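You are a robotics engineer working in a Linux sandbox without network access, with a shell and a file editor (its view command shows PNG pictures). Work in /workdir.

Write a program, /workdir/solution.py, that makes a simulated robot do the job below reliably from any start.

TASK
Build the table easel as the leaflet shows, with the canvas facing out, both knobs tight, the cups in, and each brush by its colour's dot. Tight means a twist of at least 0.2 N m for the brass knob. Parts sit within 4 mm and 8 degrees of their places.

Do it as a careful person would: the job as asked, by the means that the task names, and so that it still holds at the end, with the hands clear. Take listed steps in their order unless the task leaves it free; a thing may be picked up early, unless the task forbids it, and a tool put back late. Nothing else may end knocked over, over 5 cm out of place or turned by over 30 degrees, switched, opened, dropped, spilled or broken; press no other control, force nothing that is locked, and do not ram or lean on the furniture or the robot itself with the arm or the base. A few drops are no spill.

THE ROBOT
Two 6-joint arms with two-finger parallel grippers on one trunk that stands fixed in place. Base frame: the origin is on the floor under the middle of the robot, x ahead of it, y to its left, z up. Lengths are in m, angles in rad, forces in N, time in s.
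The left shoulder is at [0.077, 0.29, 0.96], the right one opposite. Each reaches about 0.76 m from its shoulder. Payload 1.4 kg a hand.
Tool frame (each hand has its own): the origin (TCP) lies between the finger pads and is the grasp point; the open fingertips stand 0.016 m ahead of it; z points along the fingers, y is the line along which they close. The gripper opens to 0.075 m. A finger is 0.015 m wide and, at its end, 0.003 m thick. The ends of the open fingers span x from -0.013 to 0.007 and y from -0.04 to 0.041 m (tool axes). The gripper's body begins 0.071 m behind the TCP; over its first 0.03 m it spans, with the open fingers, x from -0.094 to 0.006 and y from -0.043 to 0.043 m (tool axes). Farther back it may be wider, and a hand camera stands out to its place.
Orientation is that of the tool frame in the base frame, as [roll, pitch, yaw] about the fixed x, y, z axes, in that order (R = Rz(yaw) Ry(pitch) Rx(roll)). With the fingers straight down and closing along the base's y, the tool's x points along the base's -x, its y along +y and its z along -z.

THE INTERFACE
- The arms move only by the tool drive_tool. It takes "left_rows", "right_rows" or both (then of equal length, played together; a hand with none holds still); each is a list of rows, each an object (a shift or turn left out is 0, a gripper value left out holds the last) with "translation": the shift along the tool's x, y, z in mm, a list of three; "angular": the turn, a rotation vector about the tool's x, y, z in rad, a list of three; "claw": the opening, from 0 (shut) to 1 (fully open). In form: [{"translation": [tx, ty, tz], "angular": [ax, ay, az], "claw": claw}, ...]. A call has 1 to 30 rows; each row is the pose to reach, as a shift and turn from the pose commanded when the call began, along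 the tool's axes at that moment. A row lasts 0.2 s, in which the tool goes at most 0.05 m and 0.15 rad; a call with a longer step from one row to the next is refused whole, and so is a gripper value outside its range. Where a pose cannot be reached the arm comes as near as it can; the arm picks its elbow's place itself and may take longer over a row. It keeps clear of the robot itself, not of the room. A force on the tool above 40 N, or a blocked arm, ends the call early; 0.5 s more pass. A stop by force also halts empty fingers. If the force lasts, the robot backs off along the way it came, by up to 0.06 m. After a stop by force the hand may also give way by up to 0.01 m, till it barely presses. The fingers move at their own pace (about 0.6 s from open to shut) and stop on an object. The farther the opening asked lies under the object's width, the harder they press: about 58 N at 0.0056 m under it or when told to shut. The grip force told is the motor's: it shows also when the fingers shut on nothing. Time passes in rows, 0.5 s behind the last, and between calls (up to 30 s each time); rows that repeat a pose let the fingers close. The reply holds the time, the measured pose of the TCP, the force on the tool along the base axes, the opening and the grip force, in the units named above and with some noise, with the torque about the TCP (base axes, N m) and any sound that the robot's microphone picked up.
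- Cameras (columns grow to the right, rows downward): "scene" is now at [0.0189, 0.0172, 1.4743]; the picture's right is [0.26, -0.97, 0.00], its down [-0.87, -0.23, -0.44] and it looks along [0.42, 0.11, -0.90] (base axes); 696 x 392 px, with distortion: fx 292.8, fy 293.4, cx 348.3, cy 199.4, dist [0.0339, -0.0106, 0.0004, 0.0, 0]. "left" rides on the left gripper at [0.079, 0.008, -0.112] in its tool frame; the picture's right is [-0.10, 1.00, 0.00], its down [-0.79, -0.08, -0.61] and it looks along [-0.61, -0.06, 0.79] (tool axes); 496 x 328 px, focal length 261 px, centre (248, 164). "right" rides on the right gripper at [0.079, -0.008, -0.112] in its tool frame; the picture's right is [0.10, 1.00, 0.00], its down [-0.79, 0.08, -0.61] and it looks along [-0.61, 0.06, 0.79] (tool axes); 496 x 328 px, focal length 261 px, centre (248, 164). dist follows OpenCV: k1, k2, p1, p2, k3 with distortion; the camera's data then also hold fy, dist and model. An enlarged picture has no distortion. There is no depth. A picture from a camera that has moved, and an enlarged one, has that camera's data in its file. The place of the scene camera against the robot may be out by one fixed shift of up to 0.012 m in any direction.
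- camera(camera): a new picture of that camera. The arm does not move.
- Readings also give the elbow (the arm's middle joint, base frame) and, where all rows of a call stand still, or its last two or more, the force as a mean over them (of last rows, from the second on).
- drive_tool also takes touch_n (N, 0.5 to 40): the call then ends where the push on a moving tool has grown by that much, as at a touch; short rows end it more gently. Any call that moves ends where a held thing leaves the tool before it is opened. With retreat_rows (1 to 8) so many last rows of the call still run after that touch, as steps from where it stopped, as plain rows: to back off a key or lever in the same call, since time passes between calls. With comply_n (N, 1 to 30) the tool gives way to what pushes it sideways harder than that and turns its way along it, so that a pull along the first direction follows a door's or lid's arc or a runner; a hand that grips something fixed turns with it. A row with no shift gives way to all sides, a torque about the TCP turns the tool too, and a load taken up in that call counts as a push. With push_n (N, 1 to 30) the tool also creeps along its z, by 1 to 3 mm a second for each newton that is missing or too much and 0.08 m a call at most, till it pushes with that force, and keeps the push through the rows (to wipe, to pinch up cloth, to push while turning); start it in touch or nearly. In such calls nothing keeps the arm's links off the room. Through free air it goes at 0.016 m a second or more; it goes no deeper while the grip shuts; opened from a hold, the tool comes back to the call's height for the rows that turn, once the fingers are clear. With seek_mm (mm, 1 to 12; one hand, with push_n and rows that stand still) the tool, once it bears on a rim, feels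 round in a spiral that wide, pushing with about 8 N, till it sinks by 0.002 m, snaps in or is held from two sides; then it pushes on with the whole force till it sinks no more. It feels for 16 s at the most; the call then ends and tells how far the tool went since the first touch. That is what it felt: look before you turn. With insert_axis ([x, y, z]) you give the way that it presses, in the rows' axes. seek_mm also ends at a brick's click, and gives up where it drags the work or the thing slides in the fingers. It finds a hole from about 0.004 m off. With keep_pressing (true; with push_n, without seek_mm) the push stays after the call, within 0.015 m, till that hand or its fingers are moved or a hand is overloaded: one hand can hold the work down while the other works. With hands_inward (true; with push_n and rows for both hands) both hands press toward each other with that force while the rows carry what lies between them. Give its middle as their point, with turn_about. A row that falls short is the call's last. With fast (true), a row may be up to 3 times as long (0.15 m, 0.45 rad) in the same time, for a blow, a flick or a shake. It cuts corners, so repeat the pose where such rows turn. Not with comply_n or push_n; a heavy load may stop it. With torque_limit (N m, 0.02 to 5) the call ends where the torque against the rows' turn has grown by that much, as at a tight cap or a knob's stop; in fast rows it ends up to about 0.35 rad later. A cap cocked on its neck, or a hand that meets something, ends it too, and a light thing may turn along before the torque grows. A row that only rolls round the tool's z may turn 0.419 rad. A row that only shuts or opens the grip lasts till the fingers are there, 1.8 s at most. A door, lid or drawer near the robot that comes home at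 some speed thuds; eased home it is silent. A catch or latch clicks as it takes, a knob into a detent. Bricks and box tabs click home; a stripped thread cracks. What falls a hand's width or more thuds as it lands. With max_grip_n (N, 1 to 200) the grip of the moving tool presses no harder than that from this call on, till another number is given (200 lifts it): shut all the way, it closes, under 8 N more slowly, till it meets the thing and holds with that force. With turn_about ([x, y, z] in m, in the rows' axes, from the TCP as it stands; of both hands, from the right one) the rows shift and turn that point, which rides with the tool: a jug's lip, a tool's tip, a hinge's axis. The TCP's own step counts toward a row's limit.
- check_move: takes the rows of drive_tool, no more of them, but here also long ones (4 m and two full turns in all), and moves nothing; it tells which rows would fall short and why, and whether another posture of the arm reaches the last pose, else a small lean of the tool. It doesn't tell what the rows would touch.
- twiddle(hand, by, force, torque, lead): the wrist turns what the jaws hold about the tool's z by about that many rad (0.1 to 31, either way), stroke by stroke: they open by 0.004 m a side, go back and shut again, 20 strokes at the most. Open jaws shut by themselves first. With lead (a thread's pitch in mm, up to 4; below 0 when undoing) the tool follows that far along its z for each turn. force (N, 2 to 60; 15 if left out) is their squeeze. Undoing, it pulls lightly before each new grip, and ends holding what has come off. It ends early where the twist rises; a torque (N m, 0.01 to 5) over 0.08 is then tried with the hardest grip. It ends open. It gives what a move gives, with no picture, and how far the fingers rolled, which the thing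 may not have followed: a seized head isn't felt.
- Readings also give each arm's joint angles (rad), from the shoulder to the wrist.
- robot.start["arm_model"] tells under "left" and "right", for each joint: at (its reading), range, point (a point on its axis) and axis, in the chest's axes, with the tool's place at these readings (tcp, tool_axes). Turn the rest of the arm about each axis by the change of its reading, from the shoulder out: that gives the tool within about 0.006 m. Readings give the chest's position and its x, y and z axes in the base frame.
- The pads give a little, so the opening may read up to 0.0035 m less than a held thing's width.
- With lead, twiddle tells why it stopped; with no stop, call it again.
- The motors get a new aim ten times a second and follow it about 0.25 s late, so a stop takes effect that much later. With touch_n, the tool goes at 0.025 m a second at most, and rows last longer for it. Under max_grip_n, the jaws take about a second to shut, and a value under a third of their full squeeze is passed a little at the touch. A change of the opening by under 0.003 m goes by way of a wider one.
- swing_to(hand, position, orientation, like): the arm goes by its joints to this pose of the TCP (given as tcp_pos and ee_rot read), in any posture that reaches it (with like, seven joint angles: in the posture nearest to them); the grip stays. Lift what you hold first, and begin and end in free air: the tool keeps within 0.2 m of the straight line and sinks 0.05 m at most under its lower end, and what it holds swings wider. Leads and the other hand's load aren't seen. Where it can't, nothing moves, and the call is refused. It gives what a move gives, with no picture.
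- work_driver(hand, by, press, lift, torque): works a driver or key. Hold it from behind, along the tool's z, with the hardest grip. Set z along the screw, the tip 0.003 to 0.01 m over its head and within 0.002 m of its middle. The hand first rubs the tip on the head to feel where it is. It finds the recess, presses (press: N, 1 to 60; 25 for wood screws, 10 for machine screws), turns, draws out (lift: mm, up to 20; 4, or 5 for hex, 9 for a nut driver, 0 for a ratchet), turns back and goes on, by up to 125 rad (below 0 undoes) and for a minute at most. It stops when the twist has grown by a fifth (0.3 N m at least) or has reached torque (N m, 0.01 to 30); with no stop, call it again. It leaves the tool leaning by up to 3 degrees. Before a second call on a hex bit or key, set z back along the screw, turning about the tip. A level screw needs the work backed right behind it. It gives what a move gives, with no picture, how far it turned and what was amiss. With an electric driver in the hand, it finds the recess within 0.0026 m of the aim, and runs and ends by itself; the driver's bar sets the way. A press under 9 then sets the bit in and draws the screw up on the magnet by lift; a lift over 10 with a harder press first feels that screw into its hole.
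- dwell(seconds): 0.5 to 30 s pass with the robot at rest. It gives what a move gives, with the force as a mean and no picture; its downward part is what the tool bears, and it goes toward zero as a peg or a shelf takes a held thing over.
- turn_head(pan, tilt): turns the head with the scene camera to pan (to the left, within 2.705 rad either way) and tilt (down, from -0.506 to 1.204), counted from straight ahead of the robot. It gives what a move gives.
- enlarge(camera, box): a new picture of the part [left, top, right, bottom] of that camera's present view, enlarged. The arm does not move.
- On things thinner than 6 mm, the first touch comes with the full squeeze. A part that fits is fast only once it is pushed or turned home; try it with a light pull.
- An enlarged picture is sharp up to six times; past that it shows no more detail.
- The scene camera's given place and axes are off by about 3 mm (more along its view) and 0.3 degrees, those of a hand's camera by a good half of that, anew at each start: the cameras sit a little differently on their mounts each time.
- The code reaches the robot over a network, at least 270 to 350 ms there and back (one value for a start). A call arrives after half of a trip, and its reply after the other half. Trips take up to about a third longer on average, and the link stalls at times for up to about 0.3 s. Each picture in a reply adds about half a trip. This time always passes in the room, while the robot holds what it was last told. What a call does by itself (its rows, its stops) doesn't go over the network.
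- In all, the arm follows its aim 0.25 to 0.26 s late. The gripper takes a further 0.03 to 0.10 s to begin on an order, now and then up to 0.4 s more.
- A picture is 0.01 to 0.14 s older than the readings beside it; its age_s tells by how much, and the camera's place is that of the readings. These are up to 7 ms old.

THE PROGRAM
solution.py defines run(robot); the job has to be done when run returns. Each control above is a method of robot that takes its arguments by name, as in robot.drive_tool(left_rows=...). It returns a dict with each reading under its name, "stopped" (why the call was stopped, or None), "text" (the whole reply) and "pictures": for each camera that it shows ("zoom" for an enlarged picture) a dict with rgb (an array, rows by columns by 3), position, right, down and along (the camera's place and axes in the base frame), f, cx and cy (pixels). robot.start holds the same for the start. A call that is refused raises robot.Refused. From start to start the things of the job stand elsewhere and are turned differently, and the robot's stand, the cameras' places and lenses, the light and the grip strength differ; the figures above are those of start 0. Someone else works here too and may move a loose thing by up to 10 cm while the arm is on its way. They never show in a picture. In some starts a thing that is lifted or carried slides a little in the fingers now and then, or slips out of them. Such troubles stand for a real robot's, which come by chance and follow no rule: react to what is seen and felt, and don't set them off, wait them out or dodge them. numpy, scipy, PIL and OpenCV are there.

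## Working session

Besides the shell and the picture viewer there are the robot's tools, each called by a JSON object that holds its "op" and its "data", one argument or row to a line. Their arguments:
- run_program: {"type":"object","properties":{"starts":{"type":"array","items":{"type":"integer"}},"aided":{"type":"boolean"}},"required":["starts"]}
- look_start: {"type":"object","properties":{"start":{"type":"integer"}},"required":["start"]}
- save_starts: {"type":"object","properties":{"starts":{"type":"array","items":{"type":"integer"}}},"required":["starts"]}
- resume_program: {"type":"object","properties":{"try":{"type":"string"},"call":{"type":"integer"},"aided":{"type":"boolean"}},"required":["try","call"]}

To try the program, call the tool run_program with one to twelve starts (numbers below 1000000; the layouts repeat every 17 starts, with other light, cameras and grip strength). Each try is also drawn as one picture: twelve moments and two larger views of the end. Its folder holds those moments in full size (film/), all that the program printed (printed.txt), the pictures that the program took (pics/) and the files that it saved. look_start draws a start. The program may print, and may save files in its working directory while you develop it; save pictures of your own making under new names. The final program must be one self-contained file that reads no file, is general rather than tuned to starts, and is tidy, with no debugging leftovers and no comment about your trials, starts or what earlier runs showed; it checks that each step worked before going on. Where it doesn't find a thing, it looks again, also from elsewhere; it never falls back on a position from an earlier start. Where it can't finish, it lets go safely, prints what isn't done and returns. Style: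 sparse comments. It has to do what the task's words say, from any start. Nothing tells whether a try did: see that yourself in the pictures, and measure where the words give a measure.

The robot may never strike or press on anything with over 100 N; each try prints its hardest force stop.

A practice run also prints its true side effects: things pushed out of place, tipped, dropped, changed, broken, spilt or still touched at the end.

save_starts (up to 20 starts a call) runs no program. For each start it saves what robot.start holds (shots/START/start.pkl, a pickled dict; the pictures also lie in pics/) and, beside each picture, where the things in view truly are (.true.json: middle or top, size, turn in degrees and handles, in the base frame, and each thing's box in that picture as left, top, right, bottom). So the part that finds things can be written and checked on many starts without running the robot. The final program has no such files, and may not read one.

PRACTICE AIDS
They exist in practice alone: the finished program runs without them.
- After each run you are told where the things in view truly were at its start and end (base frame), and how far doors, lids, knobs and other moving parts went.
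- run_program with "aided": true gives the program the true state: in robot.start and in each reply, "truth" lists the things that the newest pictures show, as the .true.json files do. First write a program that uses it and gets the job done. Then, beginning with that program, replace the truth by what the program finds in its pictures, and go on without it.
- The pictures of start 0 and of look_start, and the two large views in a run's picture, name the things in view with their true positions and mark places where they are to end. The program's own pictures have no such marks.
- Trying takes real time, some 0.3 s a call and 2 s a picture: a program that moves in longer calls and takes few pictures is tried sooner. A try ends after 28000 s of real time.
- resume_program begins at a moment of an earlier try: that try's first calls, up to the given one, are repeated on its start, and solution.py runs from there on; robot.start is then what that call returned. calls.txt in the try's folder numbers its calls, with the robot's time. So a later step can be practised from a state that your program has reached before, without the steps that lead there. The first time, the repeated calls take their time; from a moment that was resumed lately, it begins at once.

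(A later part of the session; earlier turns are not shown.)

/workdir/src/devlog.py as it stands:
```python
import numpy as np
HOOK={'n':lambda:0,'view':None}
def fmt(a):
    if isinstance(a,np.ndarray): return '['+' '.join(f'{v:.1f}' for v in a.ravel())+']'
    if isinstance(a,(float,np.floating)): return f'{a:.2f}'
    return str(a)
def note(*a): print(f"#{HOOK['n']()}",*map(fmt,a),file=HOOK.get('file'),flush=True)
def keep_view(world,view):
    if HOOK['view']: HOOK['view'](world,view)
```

```bash
cd /workdir && ls && wc -l src/*.py && cat src/a_geom.py src/b_kin.py src/c_shape.py
```

```text
__pycache__
dev.py
ed.py
harness.py
mock.py
mont.py
pics
runs
shots
solution.py
src
start0
tmp
  127 src/a_geom.py
   70 src/b_kin.py
  173 src/c_shape.py
  150 src/d_models.py
    9 src/devlog.py
  271 src/e_vision.py
  312 src/f_robot.py
  250 src/g_world.py
  245 src/h_plan.py
  224 src/i_job.py
 1831 total
import itertools
import math
from types import SimpleNamespace

import cv2
import numpy as np
from scipy.linalg import block_diag
from scipy.spatial import ConvexHull
from devlog import note, keep_view  #dev

MM, DEG = 1e-3, math.pi / 180
EX, EY, EZ = np.eye(3)


# ---------------------------------------------------------------- geometry

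def unit(v):
    v = np.asarray(v, float)
    return v / np.maximum(np.linalg.norm(v, axis=-1, keepdims=True), 1e-12)


def norm(v):
    return float(np.linalg.norm(v))


def rot(v):
    return cv2.Rodrigues(np.asarray(v, float))[0]


def rotvec(R):
    v = np.array([R[2, 1] - R[1, 2], R[0, 2] - R[2, 0], R[1, 0] - R[0, 1]]) / 2
    s, c = norm(v), (np.trace(R) - 1) / 2
    if s < 1e-6 and c < 0:
        return math.pi * unit(max((R + np.eye(3)).T, key=norm))
    return v * (math.atan2(s, c) / s if s > 1e-12 else 1.0)


def pose(p=(0, 0, 0), R=None):
    T = np.eye(4)
    T[:3, 3] = p
    if R is not None:
        T[:3, :3] = R
    return T


def at_mm(x=0.0, y=0.0, z=0.0, R=None):
    return pose(np.array([x, y, z]) * MM, R)


def inv(T):
    return pose(-T[:3, :3].T @ T[:3, 3], T[:3, :3].T)


def apply(T, X):
    return np.asarray(X, float) @ T[:3, :3].T + T[:3, 3]


def shifted(T, d):
    return pose(T[:3, 3] + d, T[:3, :3])


def nudged(T, d):
    """T shifted by d[:3] and turned about its own origin by d[3:], in outer axes."""
    return pose(T[:3, 3] + d[:3], rot(d[3:]) @ T[:3, :3])


def gap(A, B):
    """The nudge that takes B to A."""
    return np.concatenate([A[:3, 3] - B[:3, 3], rotvec(A[:3, :3] @ B[:3, :3].T)])


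def turned_about(T, point, v):
    R = rot(v)
    return pose(point + R @ (T[:3, 3] - point), R @ T[:3, :3])


def skew(v):
    return np.array([[0, -v[2], v[1]], [v[2], 0, -v[0]], [-v[1], v[0], 0.0]])


def lever(arm):
    """What a nudge at one point does at another, arm away."""
    M = np.eye(6)
    M[:3, 3:] = -skew(arm)
    return M


def spread(shift, turn):
    """The covariance of a nudge, from its deviations in mm and rad."""
    return np.diag(np.concatenate([np.ones(3) * shift * MM, np.ones(3) * turn]) ** 2)


def spin(axis, degrees):
    return pose(R=rot(axis * degrees * DEG))


def heading(v):
    return math.atan2(v[1], v[0])


def wrap(a):
    return (a + math.pi) % (2 * math.pi) - math.pi


def angle(a, b):
    return math.atan2(norm(np.cross(a, b)), float(np.dot(a, b)))


def swing(a, b):
    """The least turn that takes direction a to direction b."""
    axis = np.cross(a, b)
    if norm(axis) < 1e-9:
        axis = np.cross(a, EX if abs(a[0]) < 0.9 else EY)
    return rot(unit(axis) * angle(a, b))


def tool_axes(yaw, tilt=0.0, roll=0.0):
    """Fingers down, their tips leant by tilt toward the heading yaw."""
    return rot(EZ * yaw) @ rot(EX * roll) @ rot(EY * -tilt) @ np.diag([-1.0, 1.0, -1.0])


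def from_rpy(r):
    return rot(EZ * r[2]) @ rot(EY * r[1]) @ rot(EX * r[0])


def to_rpy(R):
    return [math.atan2(R[2, 1], R[2, 2]), -math.asin(np.clip(R[2, 0], -1, 1)), math.atan2(R[1, 0], R[0, 0])]
from a_geom import *  #dev


# ---------------------------------------------------------------- arm kinematics

class Chain:
    """One arm, with its angles counted from the pose: upper arm up, forearm ahead, fingers down."""
    AXES = np.array([EZ, EY, EY, EY, EX, EZ])
    ZERO = np.array([0, 0, math.pi / 2, math.pi / 2, math.pi / 2, 0])
    USED = [0, 1, 3, 4, 5, 6]

    def __init__(self, model, chest):
        now = np.array(model['at'])[self.USED]
        points = np.array(model['point'])[self.USED] + chest
        axes = unit(np.array(model['axis'])[self.USED])
        M, at_zero, sign = np.eye(4), [], []
        for i in range(6):
            at_zero.append(apply(M, points[i]))
            sign.append(np.sign(M[:3, :3] @ axes[i] @ self.AXES[i]))
            M = M @ turned_about(np.eye(4), points[i], axes[i] * (self.ZERO[i] - now[i]))
        self.points, self.sign = np.array(at_zero), np.array(sign)
        self.home = pose(apply(M, np.array(model['tcp']) + chest), tool_axes(0))
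        self.limits = np.sort((np.array(model['range'])[self.USED].T - self.ZERO) * self.sign, axis=0)
        self.cross = np.array([self.points[5, 0], self.points[0, 1], self.points[4, 2]])
        self.cross_in_tool = apply(inv(self.home), self.cross)
        self.shoulder = np.array([*self.points[0, :2], self.points[1, 2]])
        self.crook = math.atan2(*(self.points[3] - self.points[2])[[0, 2]])

    def forward(self, q):
        """The tool's pose, with a point on each joint's axis and that axis."""
        R, t = np.eye(3), np.zeros(3)
        points, axes = np.empty((6, 3)), np.empty((6, 3))
        for i in range(6):
            points[i], axes[i] = R @ self.points[i] + t, R @ self.AXES[i]
            R = R @ rot(self.AXES[i] * q[i])
            t = points[i] - R @ self.points[i]
        return pose(t, R) @ self.home, points, axes

    def links(self, q):
        """The frames of forearm and wrist, each at its first joint, and of the tool."""
        T, points, _ = self.forward(q)
        return [pose(points[i], rot(EZ * q[0]) @ rot(EY * q[1:i + 1].sum())) for i in (2, 3)] + [T]

    def jacobian(self, q):
        T, points, axes = self.forward(q)
        return np.vstack([np.cross(axes, T[:3, 3] - points).T, axes.T])

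    def solve(self, T):
        """The angles for one or many tool poses, limits aside; too far a pose gets a straight elbow."""
        w = T[..., :3, :3] @ self.cross_in_tool + T[..., :3, 3] - self.shoulder
        turn = np.arctan2(w[..., 1], w[..., 0])
        R = T[..., :3, :3] @ self.home[:3, :3].T
        cos, sin = np.cos(turn)[..., None], np.sin(turn)[..., None]
        ahead, across = cos * R[..., 0, :] + sin * R[..., 1, :], cos * R[..., 1, :] - sin * R[..., 0, :]
        pitch = np.arctan2(ahead[..., 2], R[..., 2, 2])
        side = -np.arcsin(np.clip(across[..., 2], -1, 1))
        roll = np.arctan2(across[..., 0], across[..., 1])
        drop = self.points[3, 2] - self.cross[2]
        r = np.hypot(w[..., 0], w[..., 1]) + drop * np.sin(pitch) - (self.points[1, 0] - self.shoulder[0])
        z = w[..., 2] + drop * np.cos(pitch)
        a, b = norm(self.points[2] - self.points[1]), norm(self.points[3] - self.points[2])
        bend = np.arccos(np.clip((r * r + z * z - a * a - b * b) / (2 * a * b), -1, 1))
        lean = np.arctan2(r, z) - np.arctan2(b * np.sin(bend), a + b * np.cos(bend))
        elbow = bend - self.crook
        return np.stack([turn, lean, elbow, pitch - lean - elbow, side, roll], -1)

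    def slack(self, q):
        """How far (rad) the angles are from the joints' ends and from a straight elbow."""
        ends = np.minimum(q - self.limits[0], self.limits[1] - q).min(-1)
        return np.minimum(ends, (q[..., 2] + self.crook - 0.25) / 2)
from b_kin import *  #dev


# ---------------------------------------------------------------- shapes (given in mm, kept in m)

class Shape:
    """Convex solids, for sight lines and clearance, with the edges and colours that a camera sees."""

    def __init__(self, grain=8):
        self.solids, self.corners, self.skin, self.edges, self.spots, self.paints = [], [], [], [], [], []
        self.grain = grain * MM

    def solid(self, points):
        points = np.array(points, float) * MM
        hull = ConvexHull(points)
        self.solids.append(np.unique(hull.equations.round(7), axis=0))
        self.corners.append(points[hull.vertices])
        for i, j, a, b in creases(hull):
            self.skin.append(np.linspace(a, b, int(norm(b - a) / self.grain) + 2))
        return hull

    def block(self, xs, ys, zs):
        self.solid(list(itertools.product(xs, ys, zs)))
        return self

    def rod(self, a, b, radius, sides=8):
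        ring = circle(sides, 0.5) @ swing(EZ, unit(np.subtract(b, a))).T * radius / math.cos(math.pi / sides)
        self.solid(np.vstack([ring + a, ring + b]))
        return self

    def spot(self, point, normal, paint):
        self.spots.append([*point, *normal])
        self.paints.append(paint)

    def hull(self, points, paint=None):
        hull = self.solid(points)
        normals = hull.equations[:, :3]
        for i, j, a, b in creases(hull):
            self.edges.append([*a, *b, *normals[i], *normals[j], normals[i] @ normals[j] < 0.6, len(self.solids) - 1])
        for face, n in zip(hull.simplices, normals):
            a, b, c = hull.points[face]
            if paint and norm(np.cross(b - a, c - a)) > 4e-4:
                for w in ((1, 1, 1), (4, 1, 1), (1, 4, 1), (1, 1, 4)):
                    self.spot(np.dot(w, [a, b, c]) / sum(w), n, paint)
        return self

    def box(self, xs, ys, zs, paint=None):
        return self.hull(list(itertools.product(xs, ys, zs)), paint)

    def outline(self, points, normal):
        points = np.array(points, float) * MM
        for a, b in zip(points, np.roll(points, -1, axis=0)):
            self.edges.append([*a, *b, *normal, *normal, True, -1])
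        return self

    def slot(self, x, y, z, dx, dy, up=1):
        signs = ((-1, -1), (1, -1), (1, 1), (-1, 1))
        return self.outline([(x + i * dx / 2, y + j * dy / 2, z) for i, j in signs], EZ * up)

    def ring(self, centre, radius, normal=EZ):
        return self.outline(np.array(centre) + radius * 1.003 * circle(32) @ swing(EZ, normal).T, normal)

    def lathe(self, profile, paint=None, rims=None):
        """A convex body of revolution about z, from (radius, z) pairs; rims lists the sharp ones."""
        self.solid([p for r, z in profile for p in circle(10) * r * 0.99 + EZ * z])
        spokes, mids = circle(40), circle(40, 0.5)
        slopes = [(0, -1)] + [unit([z1 - z0, r0 - r1]) for (r0, z0), (r1, z1) in zip(profile, profile[1:])] + [(0, 1)]
        normals = [mids * s[0] + EZ * s[1] for s in slopes]
        rings = [(spokes * r * 1.001 + EZ * z) * MM for r, z in profile]
        for k, ring in enumerate(rings):
            sharp = k in rims if rims is not None else np.dot(slopes[k], slopes[k + 1]) < 0.8
            for i in range(40):
                self.edges.append([*ring[i], *ring[(i + 1) % 40], *normals[k][i], *normals[k + 1][i], sharp, -1])
            for i in range(40 if k else 0):
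                self.edges.append([*rings[k - 1][i], *ring[i], *normals[k][i - 1], *normals[k][i], False, -1])
                if paint and i % 3 == 0 and profile[k][1] - profile[k - 1][1] > 5:
                    for s in (0.25, 0.5, 0.75):
                        self.spot(s * ring[i] + (1 - s) * rings[k - 1][i], normals[k][i], paint)
        return self

    def done(self):
        self.edges = np.array(self.edges, float).reshape(-1, 14)
        self.spots, self.paints = np.array(self.spots, float).reshape(-1, 6), np.array(self.paints)
        self.points = np.vstack(self.corners)
        self.skin = np.unique(np.vstack(self.skin).round(5), axis=0)
        self.low, self.high = self.points.min(0), self.points.max(0)
        self.middle = (self.low + self.high) / 2
        self.radius = np.linalg.norm(self.points - self.middle, axis=1).max()
        self.planes = np.vstack(self.solids)
        self.firsts = np.cumsum([0] + [len(s) for s in self.solids[:-1]])
        return self

    def outside(self, X):
        d = np.abs(X - self.middle) - (self.high - self.middle)
        return np.maximum(np.maximum(d[..., 0], d[..., 1]), d[..., 2])

    def depths(self, X):
        """For each point and solid, about how far the point is outside it."""
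        return np.maximum.reduceat(X @ self.planes[:, :3].T + self.planes[:, 3], self.firsts, axis=1)

    def hides(self, eye, X, grow):
        ray = X - eye
        s = np.clip(ray @ (self.middle - eye) / np.maximum((ray * ray).sum(1), 1e-12), 0, 1)
        near = np.linalg.norm(eye + ray * s[:, None] - self.middle, axis=1) < self.radius + max(grow, 0)
        hidden = np.zeros(len(X), bool)
        if near.any():
            start = self.planes[:, :3] @ eye + self.planes[:, 3] - grow
            rate = ray[near] @ self.planes[:, :3].T
            rate[np.abs(rate) < 1e-12] = 1e-12
            t = -start / rate
            enter = np.maximum.reduceat(np.where(rate < 0, t, 0), self.firsts, axis=1)
            leave = np.minimum.reduceat(np.where(rate > 0, t, 1), self.firsts, axis=1)
            hidden[near] = (np.maximum(enter, 0) < np.minimum(leave, 1)).any(1)
        return hidden

    def sample(self, eye, step):
        """Points, tangents and edge numbers on the edges seen from eye, step rad apart."""
        e = self.edges
        sight = unit(eye - (e[:, :3] + e[:, 3:6]) / 2)
        f1, f2 = (e[:, 6:9] * sight).sum(1), (e[:, 9:12] * sight).sum(1)
        flat = (e[:, 6:9] == e[:, 9:12]).all(1)
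        crease = (e[:, 12] > 0) & (np.minimum(f1, f2) > np.where(flat, 0.2, 0.1))
        index = np.flatnonzero(crease | (f1 * f2 < 0))
        a, b = e[index, :3], e[index, 3:6]
        arc = np.linalg.norm(unit(a - eye) - unit(b - eye), axis=1)
        ends = np.cumsum(arc)
        marks = np.arange(step / 2, ends[-1] if len(ends) else 0, step)
        k = np.searchsorted(ends, marks)
        s = (ends[k] - marks) / arc[k]
        da, db = np.linalg.norm(a[k] - eye, axis=1), np.linalg.norm(b[k] - eye, axis=1)
        s = (s / da / (s / da + (1 - s) / db))[:, None]
        X, tangent, index = a[k] * s + b[k] * (1 - s), unit(b[k] - a[k]), index[k]
        keep = ~self.hides(eye, X, -0.15 * MM)
        if len(self.solids) > 1 and len(X):
            keep &= (e[index, 13] < 0) | ((self.depths(X) < 0.05 * MM).sum(1) < 2)
        return X[keep], tangent[keep], index[keep]


def creases(hull):
    for i, face in enumerate(hull.simplices):
        for j in hull.neighbors[i]:
            if j > i and hull.equations[i, :3] @ hull.equations[j, :3] < 0.9999:
                yield (i, j, *hull.points[sorted(set(face) & set(hull.simplices[j]))])


def clearance(these, those, enough):
    """The least distance between two lists of (shape, pose), counted up to enough."""
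    if not these or not those:
        return enough
    middles = [np.array([apply(T, s.middle) for s, T in group]) for group in (these, those)]
    radii = [np.array([s.radius for s, _ in group]) for group in (these, those)]
    apart = np.linalg.norm(middles[0][:, None] - middles[1], axis=2) - radii[0][:, None] - radii[1]
    least = enough
    for i, j in zip(*np.nonzero(apart < enough)):
        (a, A), (b, B) = these[i], those[j]
        M = inv(B) @ A
        pairs = (a, b, M), (b, a, inv(M))
        if all(q.outside(apply(N, p.middle)) < p.radius + least for p, q, N in pairs):
            for p, q, N in pairs:
                X = apply(N, p.skin)
                X = X[q.outside(X) < least]
                if len(X):
                    least = min(least, q.depths(X).min())
    return least


def circle(n, phase=0.0):
    a = (np.arange(n) + phase) * 2 * math.pi / n
    return np.stack([np.cos(a), np.sin(a), 0 * a], axis=1)


def span(size, middle=0.0):
    return middle - size / 2, middle + size / 2
```

```bash
cd /workdir && cat src/d_models.py src/e_vision.py
```

```text
from c_shape import *  #dev


# ---------------------------------------------------------------- the kit and the robot
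# The easel's frame: origin on the mat between the mortises, x to the back, y to the left.
# Every part is drawn as it sits in the finished easel; the peg points along its own z.

POSTS = (70, -70)
BASE_TOP = 27.8
CUP_HOLES = [(-92.7, y) for y in (30, -30)]
BRUSH_HOLES = [(-92.7, y) for y in (118, 80, -80, -118)]
DOT_X = -107.4
PEG_HOLE, SHOULDER, STUD_TIP = 53, 205, 228
MORTISE_DEPTH, CUP_DEPTH, BRUSH_DEPTH, LEDGE_AT = 24, 16, 22, 60
MAT_THICK, REST_HEIGHT = 8.7, 10
BRUSH_COLOURS = ('red', 'yellow', 'green', 'blue')
ROUND = ('cup', 'knob', 'peg', *BRUSH_COLOURS)
BARS = ('brace', 'ledge', 'clamp', 'rail')


def base_shape():
    s = Shape().box((-114.7, -70.7), span(270), (0, BASE_TOP), 'wood').box((25.3, 50.1), span(102), (0, 19.3))
    for y in POSTS:
        s.box((-70.7, 54.8), span(38, y), (0, BASE_TOP), 'wood').slot(0, y, BASE_TOP, 14.2, 20.3)
    for x, y in CUP_HOLES:
        s.ring((x, y, BASE_TOP), 15.5)
    for x, y in BRUSH_HOLES:
        s.ring((x, y, BASE_TOP), 7.4).ring((DOT_X, y, BASE_TOP + 0.3), 4.4)
    return s.done()


def fence_shape():
    s = Shape()
    for k in (-1, 1):
        s.box((-123.3, -115.9), span(29.6, 70 * k), (0, 11.4)).box((-109.5, -75), span(7.6, 139.6 * k), (0, 11.4))
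    return s.done()


def rests_shape():
    s = Shape()
    for x, y in itertools.product((-70, 10), (190, 260, 330, 390)):
        s.box(span(7.8, x), span(27.8, y), (0, REST_HEIGHT))
    return s.done()


def bar_shape(xs, length, paint, lip=None):
    s = Shape().box(xs, span(length), (0, 11.8), paint)
    if lip:
        s.box((xs[0], xs[0] + 5), span(length), lip, paint)
    for y in POSTS:
        s.slot(0, y, 11.8, 15.7, 21.7).slot(0, y, 0, 15.7, 21.7, -1)
    return s.done()


def rail_shape():
    s = Shape().box(span(27.7), span(179.7), (0, 9.8), 'walnut')
    for y in POSTS:
        s.ring((0, y, 9.8), 8.5).ring((0, y, 9.8), 5.6)
    return s.done()


def upright_shape():
    levels = ((5.5, 8.5, 0), (7, 10, 3), (7, 10, 195), (3.2, 6.2, SHOULDER))
    s = Shape().hull([(i * x, j * y, z) for x, y, z in levels for i in (-1, 1) for j in (-1, 1)], 'wood')
    s.lathe([(2.9, SHOULDER), (2.9, 223), (0.7, STUD_TIP)], rims=())
    return s.ring((-7, 0, PEG_HOLE), 3.1, -EX).ring((7, 0, PEG_HOLE), 3.1, EX).done()


def peg_shape():
    head = [p for z in (-19.4, 0) for p in circle(8, 0.5) * 7 / math.cos(math.pi / 8) + EZ * z]
    s = Shape().hull(head).lathe([(2.9, 0), (2.9, 25), (1.5, 28)], 'walnut', rims=())
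    for n, z in itertools.product(circle(8), (-15, -10, -5)):
        s.spot((7 * n + EZ * z) * MM, n, 'walnut')
    return s.done()


def cup_shape():
    s = Shape().lathe([(14.2, 0), (15, 2), (15, 40)], 'white').ring((0, 0, 40), 11.8)
    for p in circle(16):
        s.spot((13.4 * p + EZ * 40) * MM, EZ, 'white')
    return s.done()


def knob_shape():
    s = Shape().lathe([(12.9, 5), (12.9, 13), (12, 14)], rims=(0, 2)).lathe([(8, 0), (8, 5)], rims=(0,))
    for p in circle(16):
        s.spot((8 * p + EZ * 14) * MM, EZ, 'brass')
        s.spot((10.5 * p + EZ * 5) * MM, -EZ, 'brass')
        s.spot((12.9 * p + EZ * 9) * MM, p, 'brass')
    return s.ring((0, 0, 14), 3.2).ring((0, 0, 0), 3.2, -EZ).done()


def brush_shape(colour):
    s = Shape().lathe([(5.5, 0), (6.9, 3), (6.9, 66)], colour, rims=(0,))
    return s.lathe([(7.2, 66), (7.2, 88)], rims=(0,)).lathe([(7.55, 88), (7.55, 106)]).done()


def canvas_shape():
    s = Shape().box(span(12.9), span(159.2), (0, 99.5))
    for y, z in itertools.product((-10, 0, 10), (20, 35, 50, 65, 80)):
        s.spot(np.array([-6.45, y, z]) * MM, -EX, 'pink')
        s.spot(np.array([6.45, y, z]) * MM, EX, 'white')
    for y in range(-70, 71, 20):
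        s.spot(np.array([0, y, 99.5]) * MM, EZ, 'white')
    return s.done()


SHAPES = {
    'upright': upright_shape(), 'peg': peg_shape(), 'cup': cup_shape(), 'knob': knob_shape(),
    'canvas': canvas_shape(), 'rail': rail_shape(), 'brace': bar_shape(span(31.8), 189.6, 'wood'),
    'ledge': bar_shape((-27.8, 15.8), 209.6, 'teal', (11.8, 23.6)),
    'clamp': bar_shape((-30, 15.8), 183.8, 'pink', (-6.8, 0)),
    **{colour: brush_shape(colour) for colour in BRUSH_COLOURS}}
BASE = base_shape()
MAT = Shape(60).box((-179.8, 119.3), span(838.8), (-MAT_THICK, 0)).done()
PROPS = [fence_shape(), rests_shape()]
RACKS = [Shape().box((-19.7, 89.8), span(39.8, -190), (0, 19.6)).done(),
         Shape().box((-9.9, 20.1), (-409.6, -235), (0, 17.7)).done(),
         Shape().box((64.5, 72.2), span(69.6, -325), (0, 14.4)).box((87.8, 95.5), span(69.6, -325), (0, 14.4)).done()]
TABLE = Shape(2000).block((-260, 600), (-700, 1200), (-60, -MAT_THICK)).done()
LEAFLET = Shape(100).block((135, 250), (-60, 520), (0, 240)).done()
TRUNK = (Shape(100).block((-100, 138), span(880), (860, 895)).rod((-30, 0, 900), (-30, 0, 1550), 70)
         .rod((60, 300, 890), (60, 300, 1000), 50).rod((60, -300, 890), (60, -300, 1000), 50).done())


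def finger_shape(side):
    s = Shape(5)
    levels = [(16, -5.5, 5.5, 0, 2), (-12, -30.5, 6, 0, 7.5), (-57, -70, 6, 2.5, 28)]
    for pair in zip(levels, levels[1:]):
        s.hull([(x, side * y, z) for z, *xs, y0, y1 in pair for x in xs for y in (y0, y1)])
    s.solid([(x, side * y, z) for x, z in ((-45, -30), (-94, -52), (-94, -70), (-45, -70)) for y in (2, 21)])
    return s.block((-45, 6) if side < 0 else (-94, -45), (side * 2, side * 36), (-72, -57)).block((-94, 6), (2 * side, 28 * side), (-70, -57)).done()


def camera_shape(side):
    lean = rot(EZ * 0.1 * side) @ rot(EY * -0.66)
    s = Shape(6).rod((-20, 2 * side, -120), (85, 8 * side, -122), 5, 4)
    s.solid(np.array(list(itertools.product((-12, 12), repeat=3))) @ lean.T + (87, 8.7 * side, -122))
    return s.done()


OPENING = 0.075
FINGERS = {side: finger_shape(side) for side in (-1, 1)}
CAMERAS = {side: camera_shape(side) for side in (-1, 1)}
PALM = (Shape(12).block((-94, 6), span(86), (-91, -60)).block((-93, -70), span(26), (-110, -90))
        .rod((-44, 0, -90), (-44, 0, -190), 28.5).done())
WRIST = (Shape(12).rod((28, 0, -74), (92, 0, -74), 31).block((-15, 45), span(76), (-45, 20))
         .block((28, 72), span(60), (-74, -20)).done())
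FOREARM = (Shape(30).block((0, 245), span(56), span(56, 58)).block((-30, 90), span(90), (-30, 85))
           .rod((245, -35, 60), (245, 35, 60), 31).done())
from d_models import *  #dev


# ---------------------------------------------------------------- pictures and edge fitting

GAMMA = 2.0
LINEAR = (255 * (np.arange(256) / 255) ** GAMMA).astype(np.float32)
MIX = np.array([[0.3, 0.5, 0.2], [0.8, -0.8, 0], [0.25, 0.25, -0.5]], np.float32)


PAINTS = {  # hue, saturation and value, once the mat has been balanced to MAT_COLOUR
    'pink': ((312, 359), (0.22, 1), (50, 999)), 'teal': ((166, 196), (0.35, 1), (30, 999)),
    'walnut': ((0, 48), (0.17, 0.62), (15, 128)), 'white': ((0, 360), (0, 0.14), (105, 999)),
    'brass': ((35, 68), (0.55, 1), (35, 200)), 'wood': ((24, 44), (0.26, 0.63), (55, 999)),
    'red': ((-14, 17), (0.5, 1), (50, 999)), 'yellow': ((46, 66), (0.55, 1), (85, 999)),
    'green': ((75, 128), (0.4, 1), (40, 999)), 'blue': ((198, 240), (0.35, 1), (45, 999))}
MAT_COLOUR = np.array([105, 130, 115])


class View:
    """A picture without distortion. It is placed where its eye is now believed to be."""

    def __init__(self, picture, eye):
        self.eye, self.rgb = eye, np.ascontiguousarray(picture['rgb'], np.uint8)
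        self.f, self.c = picture['f'], np.array([picture['cx'], picture['cy']]) - 0.5
        if picture.get('dist') is not None:
            K = np.array([[self.f, 0, self.c[0]], [0, picture.get('fy', self.f), self.c[1]], [0, 0, 1]])
            square = np.array([[self.f, 0, self.c[0]], [0, self.f, self.c[1]], [0, 0, 1]])
            self.rgb = cv2.undistort(self.rgb, K, np.array(picture['dist'], float), None, square)
        u, _, vt = np.linalg.svd(np.array([picture['right'], picture['down'], picture['along']], float).T)
        self.told = pose(picture['position'], u @ vt)
        self.size = np.array(self.rgb.shape[1::-1])
        self._tones = self._distances = self._hsv = None

    @property
    def T(self):
        return self.eye.camera

    def project(self, X, T=None):
        P = apply(inv(self.T if T is None else T), X)
        return P[..., :2] / np.maximum(P[..., 2:], 1e-3) * self.f + self.c

    def inside(self, uv, margin=3):
        return ((uv > margin) & (uv < self.size - 1 - margin)).all(-1)

    def ray(self, uv):
        uv = (np.asarray(uv, float) - self.c) / self.f
        return unit(np.concatenate([uv, np.ones_like(uv[..., :1])], -1) @ self.T[:3, :3].T)

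    def on_level(self, uv, z):
        ray = self.ray(uv)
        return self.T[:3, 3] + ray * (z - self.T[2, 3]) / np.minimum(ray[..., 2:], -1e-3)

    def painted(self, paint):
        if self._hsv is None:
            balanced = cv2.GaussianBlur((self.rgb * self.eye.gains).astype(np.float32), (0, 0), 0.8)
            self._hsv = cv2.cvtColor(balanced, cv2.COLOR_RGB2HSV)
        (h0, h1), (s0, s1), (v0, v1) = PAINTS[paint]
        h, s, v = np.moveaxis(self._hsv, 2, 0)
        return ((h - h0) % 360 <= h1 - h0) & (s >= s0) & (s <= s1) & (v >= v0) & (v <= v1)

    def pixels(self, uv):
        u, v = np.moveaxis(np.clip(uv + 0.5, 0, self.size - 1).astype(np.int32), -1, 0)
        return v, u

    def tones(self):
        """Brightness and two colour differences, in linear light."""
        if self._tones is None:
            self._tones = cv2.transform(cv2.GaussianBlur(LINEAR[self.rgb], (0, 0), 0.7), MIX)
        return self._tones

    def distances(self):
        """For eight directions, each pixel's distance from the nearest edge that runs that way."""
        if self._distances is None:
            tones = cv2.transform(cv2.GaussianBlur(self.rgb.astype(np.float32), (0, 0), 1.0), MIX)
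            gx, gy = cv2.Sobel(tones, -1, 1, 0), cv2.Sobel(tones, -1, 0, 1)
            best = (gx * gx + gy * gy).argmax(2)[..., None]
            scale = 1000 / (tones[..., 0] + 50)
            gx, gy = (np.take_along_axis(g, best, 2)[..., 0] * scale for g in (gx, gy))
            edge = cv2.Canny(gx.astype(np.int16), gy.astype(np.int16), 130, 220, L2gradient=True) > 0
            way = np.arctan2(gy, gx) / math.pi * 8
            maps = [edge & (np.abs((way - k + 4) % 8 - 4) < 0.95) for k in range(8)]
            self._distances = np.stack([cv2.distanceTransform((~m).astype(np.uint8), cv2.DIST_L2, 3) for m in maps])
            self._distances[:, [0, -1], :] = self._distances[:, :, [0, -1]] = 99
            np.minimum(self._distances, 99, out=self._distances)
        return self._distances

    def crossings(self, uv, normal, reach):
        """Along each normal: the offsets of the edges met and their strengths (0 to 1)."""
        d = np.arange(-reach - 2, reach + 3, dtype=np.float32)
        line = 0
        for t in (-1.5, 0, 1.5):
            p = uv + t * normal[:, ::-1] * [1, -1]
            xy = (p[:, None] + d[None, :, None] * normal[:, None]).astype(np.float32)
            line = line + cv2.remap(self.tones(), xy, None, cv2.INTER_LINEAR, borderMode=cv2.BORDER_REPLICATE) / 3
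        g = np.linalg.norm(line[:, 2:] - line[:, :-2], axis=2)
        a, b, c = g[:, :-2], g[:, 1:-1], g[:, 2:]
        peak = (b > a) & (b >= c)
        offset = d[2:-2] + np.where(peak, (c - a) / np.maximum(2 * (2 * b - a - c), 1e-6), 0)
        level = (np.maximum(line[:, 2:-2, 0], 0.5) / 255) ** (1 / GAMMA)
        contrast = (b / (GAMMA * level ** (GAMMA - 1) * (255 * level + 50) * 0.07)) ** 3
        return offset, peak * contrast / (1 + contrast)


def unhidden(eye, X, blockers):
    keep = np.ones(len(X), bool)
    for shape, T, grow in blockers:
        if keep.any():
            back = inv(T)
            keep[keep] = ~shape.hides(apply(back, eye), apply(back, X[keep]), grow)
    return keep


def in_the_way(eye, middle, radius, blockers):
    """Those blockers that may stand between the eye and a ball."""
    if not blockers:
        return []
    offsets = np.array([apply(T, s.middle) for s, T, _ in blockers]) - eye
    ray = middle - eye
    along = np.clip(offsets @ ray / (ray @ ray), 0, 1)
    apart = np.linalg.norm(offsets - along[:, None] * ray, axis=1) - along * radius
    return [b for b, d in zip(blockers, apart) if d < b[0].radius + 0.015]


def way_of(normal):
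    return np.round(np.arctan2(normal[:, 1], normal[:, 0]) / math.pi * 8).astype(int) % 8


class Sight:
    """A shape in a view. The unknowns x (unit normal beforehand) nudge it by moves @ x, the camera by sways @ x.
    Riders are blockers that are given in the camera's frame."""

    def __init__(self, view, shape, T, moves, sways, blockers=(), riders=(), thing=None):
        self.view, self.shape, self.T, self.moves, self.sways = view, shape, T, moves, sways
        self.blockers = in_the_way(view.T[:3, 3], apply(T, shape.middle), shape.radius, blockers)
        self.riders, self.thing = riders, thing

    def shown(self, X, C):
        keep = self.view.inside(self.view.project(X, C)) & ((X - C[:3, 3]) @ C[:3, 2] > 0.03)
        keep[keep] = unhidden(C[:3, 3], X[keep], [(s, C @ T, grow) for s, T, grow in self.riders] + self.blockers)
        return keep

    def colours(self, x):
        """For each painted spot in sight, whether the picture has its colour."""
        C, T = nudged(self.view.T, self.sways @ x), nudged(self.T, self.moves @ x)
        eye = apply(inv(T), C[:3, 3])
        X, normal = self.shape.spots[:, :3], self.shape.spots[:, 3:]
        keep = ((unit(eye - X) * normal).sum(1) > 0.4) & ~self.shape.hides(eye, X, -0.3 * MM)
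        keep &= self.shown(apply(T, X), C)
        X, paints = apply(T, X[keep]), self.shape.paints[keep]
        hits = [self.view.painted(p)[self.view.pixels(self.view.project(X[paints == p], C))] for p in set(paints)]
        return np.concatenate(hits + [[]])

    def prepare(self, x, step):
        view = self.view
        C, T = nudged(view.T, self.sways @ x), nudged(self.T, self.moves @ x)
        eye = C[:3, 3]
        X, tangent, index = self.shape.sample(apply(inv(T), eye), step / view.f)
        X, tangent = apply(T, X), tangent @ T[:3, :3].T
        keep = self.shown(X, C)
        self.X, tangent, self.index = X[keep], tangent[keep] @ C[:3, :3], index[keep]
        P = (self.X - eye) @ C[:3, :3]
        flat = P[:, :2] / P[:, 2:]
        self.uv = flat * view.f + view.c
        self.normal = unit(tangent[:, :2] - flat * tangent[:, 2:])[:, ::-1] * [1, -1]
        rates = []
        for k in (0, 1):
            g = (C[:3, k] - flat[:, k:k + 1] * C[:3, 2]) * view.f / P[:, 2:]
            rates.append(np.hstack([g, np.cross(self.X - T[:3, 3], g)]) @ self.moves
                         - np.hstack([g, np.cross(self.X - eye, g)]) @ self.sways)
        self.rates = np.stack(rates, 1)
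        self.J = (self.rates * self.normal[:, :, None]).sum(1)


def search(sights, x, rng, tries=1500):
    """Coarse search for the unknowns, by annealed sampling on the edge maps. Gives distinct candidates."""
    for s in sights:
        s.prepare(x, 5)
    total = sum(len(s.uv) for s in sights)
    if total < 6:
        return [x]
    stride = total // 260 + 1
    parts = []
    for s in sights:
        if len(s.uv):
            way = way_of(s.normal[::stride])
            parts.append((s.view, s.uv[::stride].astype(np.float32), s.rates[::stride].astype(np.float32), way))
    count = sum(len(p[1]) for p in parts)
    J = np.vstack([s.J for s in sights])
    gains, basis = np.linalg.eigh(J.T @ J / len(J))
    gains = np.sqrt(np.maximum(gains, 1e-9))

    def score(xs, width):
        hits = 0
        for view, uv, rates, way in parts:
            d = (xs - x).T.astype(np.float32)
            u = np.clip(uv[:, :1] + rates[:, 0] @ d + 0.5, 0, view.size[0] - 1).astype(np.int32)
            v = np.clip(uv[:, 1:] + rates[:, 1] @ d + 0.5, 0, view.size[1] - 1).astype(np.int32)
            hits = hits + (1 / (1 + (view.distances()[way[:, None], v, u] / width) ** 2)).sum(0)
        return hits / count - 0.004 * (xs * xs).sum(1)

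    width = float(np.clip(gains.max() / 4, 2, 9))
    xs = x + (rng.normal(size=(tries, len(x))) * np.where(gains > width / 2, 1.3, 0.3)) @ basis.T
    xs[0] = x
    while True:
        xs = xs[np.argsort(-score(xs, width))[:300]]
        seen = (xs @ basis) * gains
        chosen, free = [], np.ones(len(xs), bool)
        while free.any() and len(chosen) < 12:
            chosen.append(int(free.argmax()))
            free &= np.linalg.norm(seen - seen[chosen[-1]], axis=1) > max(width * 0.7, 2)
        xs = xs[chosen]
        if width < 1.6:
            return list(xs[:3])
        steps = rng.normal(size=(len(xs), 50, len(x))) * np.minimum(0.35 * width / gains, 0.6)
        steps[:, 0] = 0
        xs = (xs[:, None] + steps @ basis.T).reshape(-1, len(x))
        width *= 0.75


def refine(sights, x, widths=(3.0, 1.5, 0.9), step=4):
    """Robust least squares on the edges near the outline. Gives x, its covariance and a score."""
    H, score = np.eye(len(x)), 0.0
    for width in widths:
        found = []
        for s in sights:
            s.prepare(x, step)
            s.match = np.zeros(len(s.uv))
            if len(s.uv):
                found.append((s, *s.view.crossings(s.uv, s.normal, int(2.5 * width + 2))))
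        if not found:
            break
        J = np.vstack([s.J for s, _, _ in found])
        offset, strength = (np.vstack([f[k] for f in found]) for k in (1, 2))
        trust = np.concatenate([np.full(len(s.J), 1 / (0.8 + len(s.J) / 150)) for s, _, _ in found])
        start = x
        for w in (width, width, 0.8 * width, 0.7 * width):
            miss = offset - (J @ (x - start))[:, None]
            like = strength * np.exp(-0.5 * (miss / w) ** 2)
            share = like / (like.sum(1, keepdims=True) + 0.15)
            H = np.eye(len(x)) + (J.T * (share.sum(1) * trust)) @ J
            x = x + np.linalg.solve(H, J.T @ ((share * miss).sum(1) * trust) - x)
        miss = offset - (J @ (x - start))[:, None]
        like = np.minimum(2 * strength, 1) * np.exp(-0.5 * miss ** 2)
        match, miss = like.max(1), miss[np.arange(len(J)), like.argmax(1)]
        score = match.mean() - 0.004 * x @ x
        for s, _, _ in found:
            s.match, match = match[:len(s.J)], match[len(s.J):]
            s.miss, miss = miss[:len(s.J)], miss[len(s.J):]
    return x, np.linalg.inv(H), score


class Fit:
    """The unknowns that best explain some sights; match is the share of the outline that lies on edges."""

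    def __init__(self, sights, tries=1500):
        x = np.zeros(sights[0].moves.shape[1])
        if tries:
            starts = search(sights, x, np.random.default_rng(0), tries)
            x = max((refine(sights, s, (2.5, 1.2), 7) for s in starts), key=lambda r: r[2])[0]
        self.x, self.cov, _ = refine(sights, x, (1.5, 0.9) if tries else (3.0, 1.5, 0.9))
        self.sights = sights
        match = np.concatenate([s.match for s in sights])
        self.count, self.match = len(match), match.sum() / max(len(match), 1)

    def colour(self):
        hits = np.concatenate([s.colours(self.x) for s in self.sights])
        return (hits.sum() + 1.5) / (len(hits) + 2)

    def evidence(self):
        return self.count * (self.match - 0.45 - 0.5 * (1 - self.colour()) ** 2) - self.x @ self.x
```

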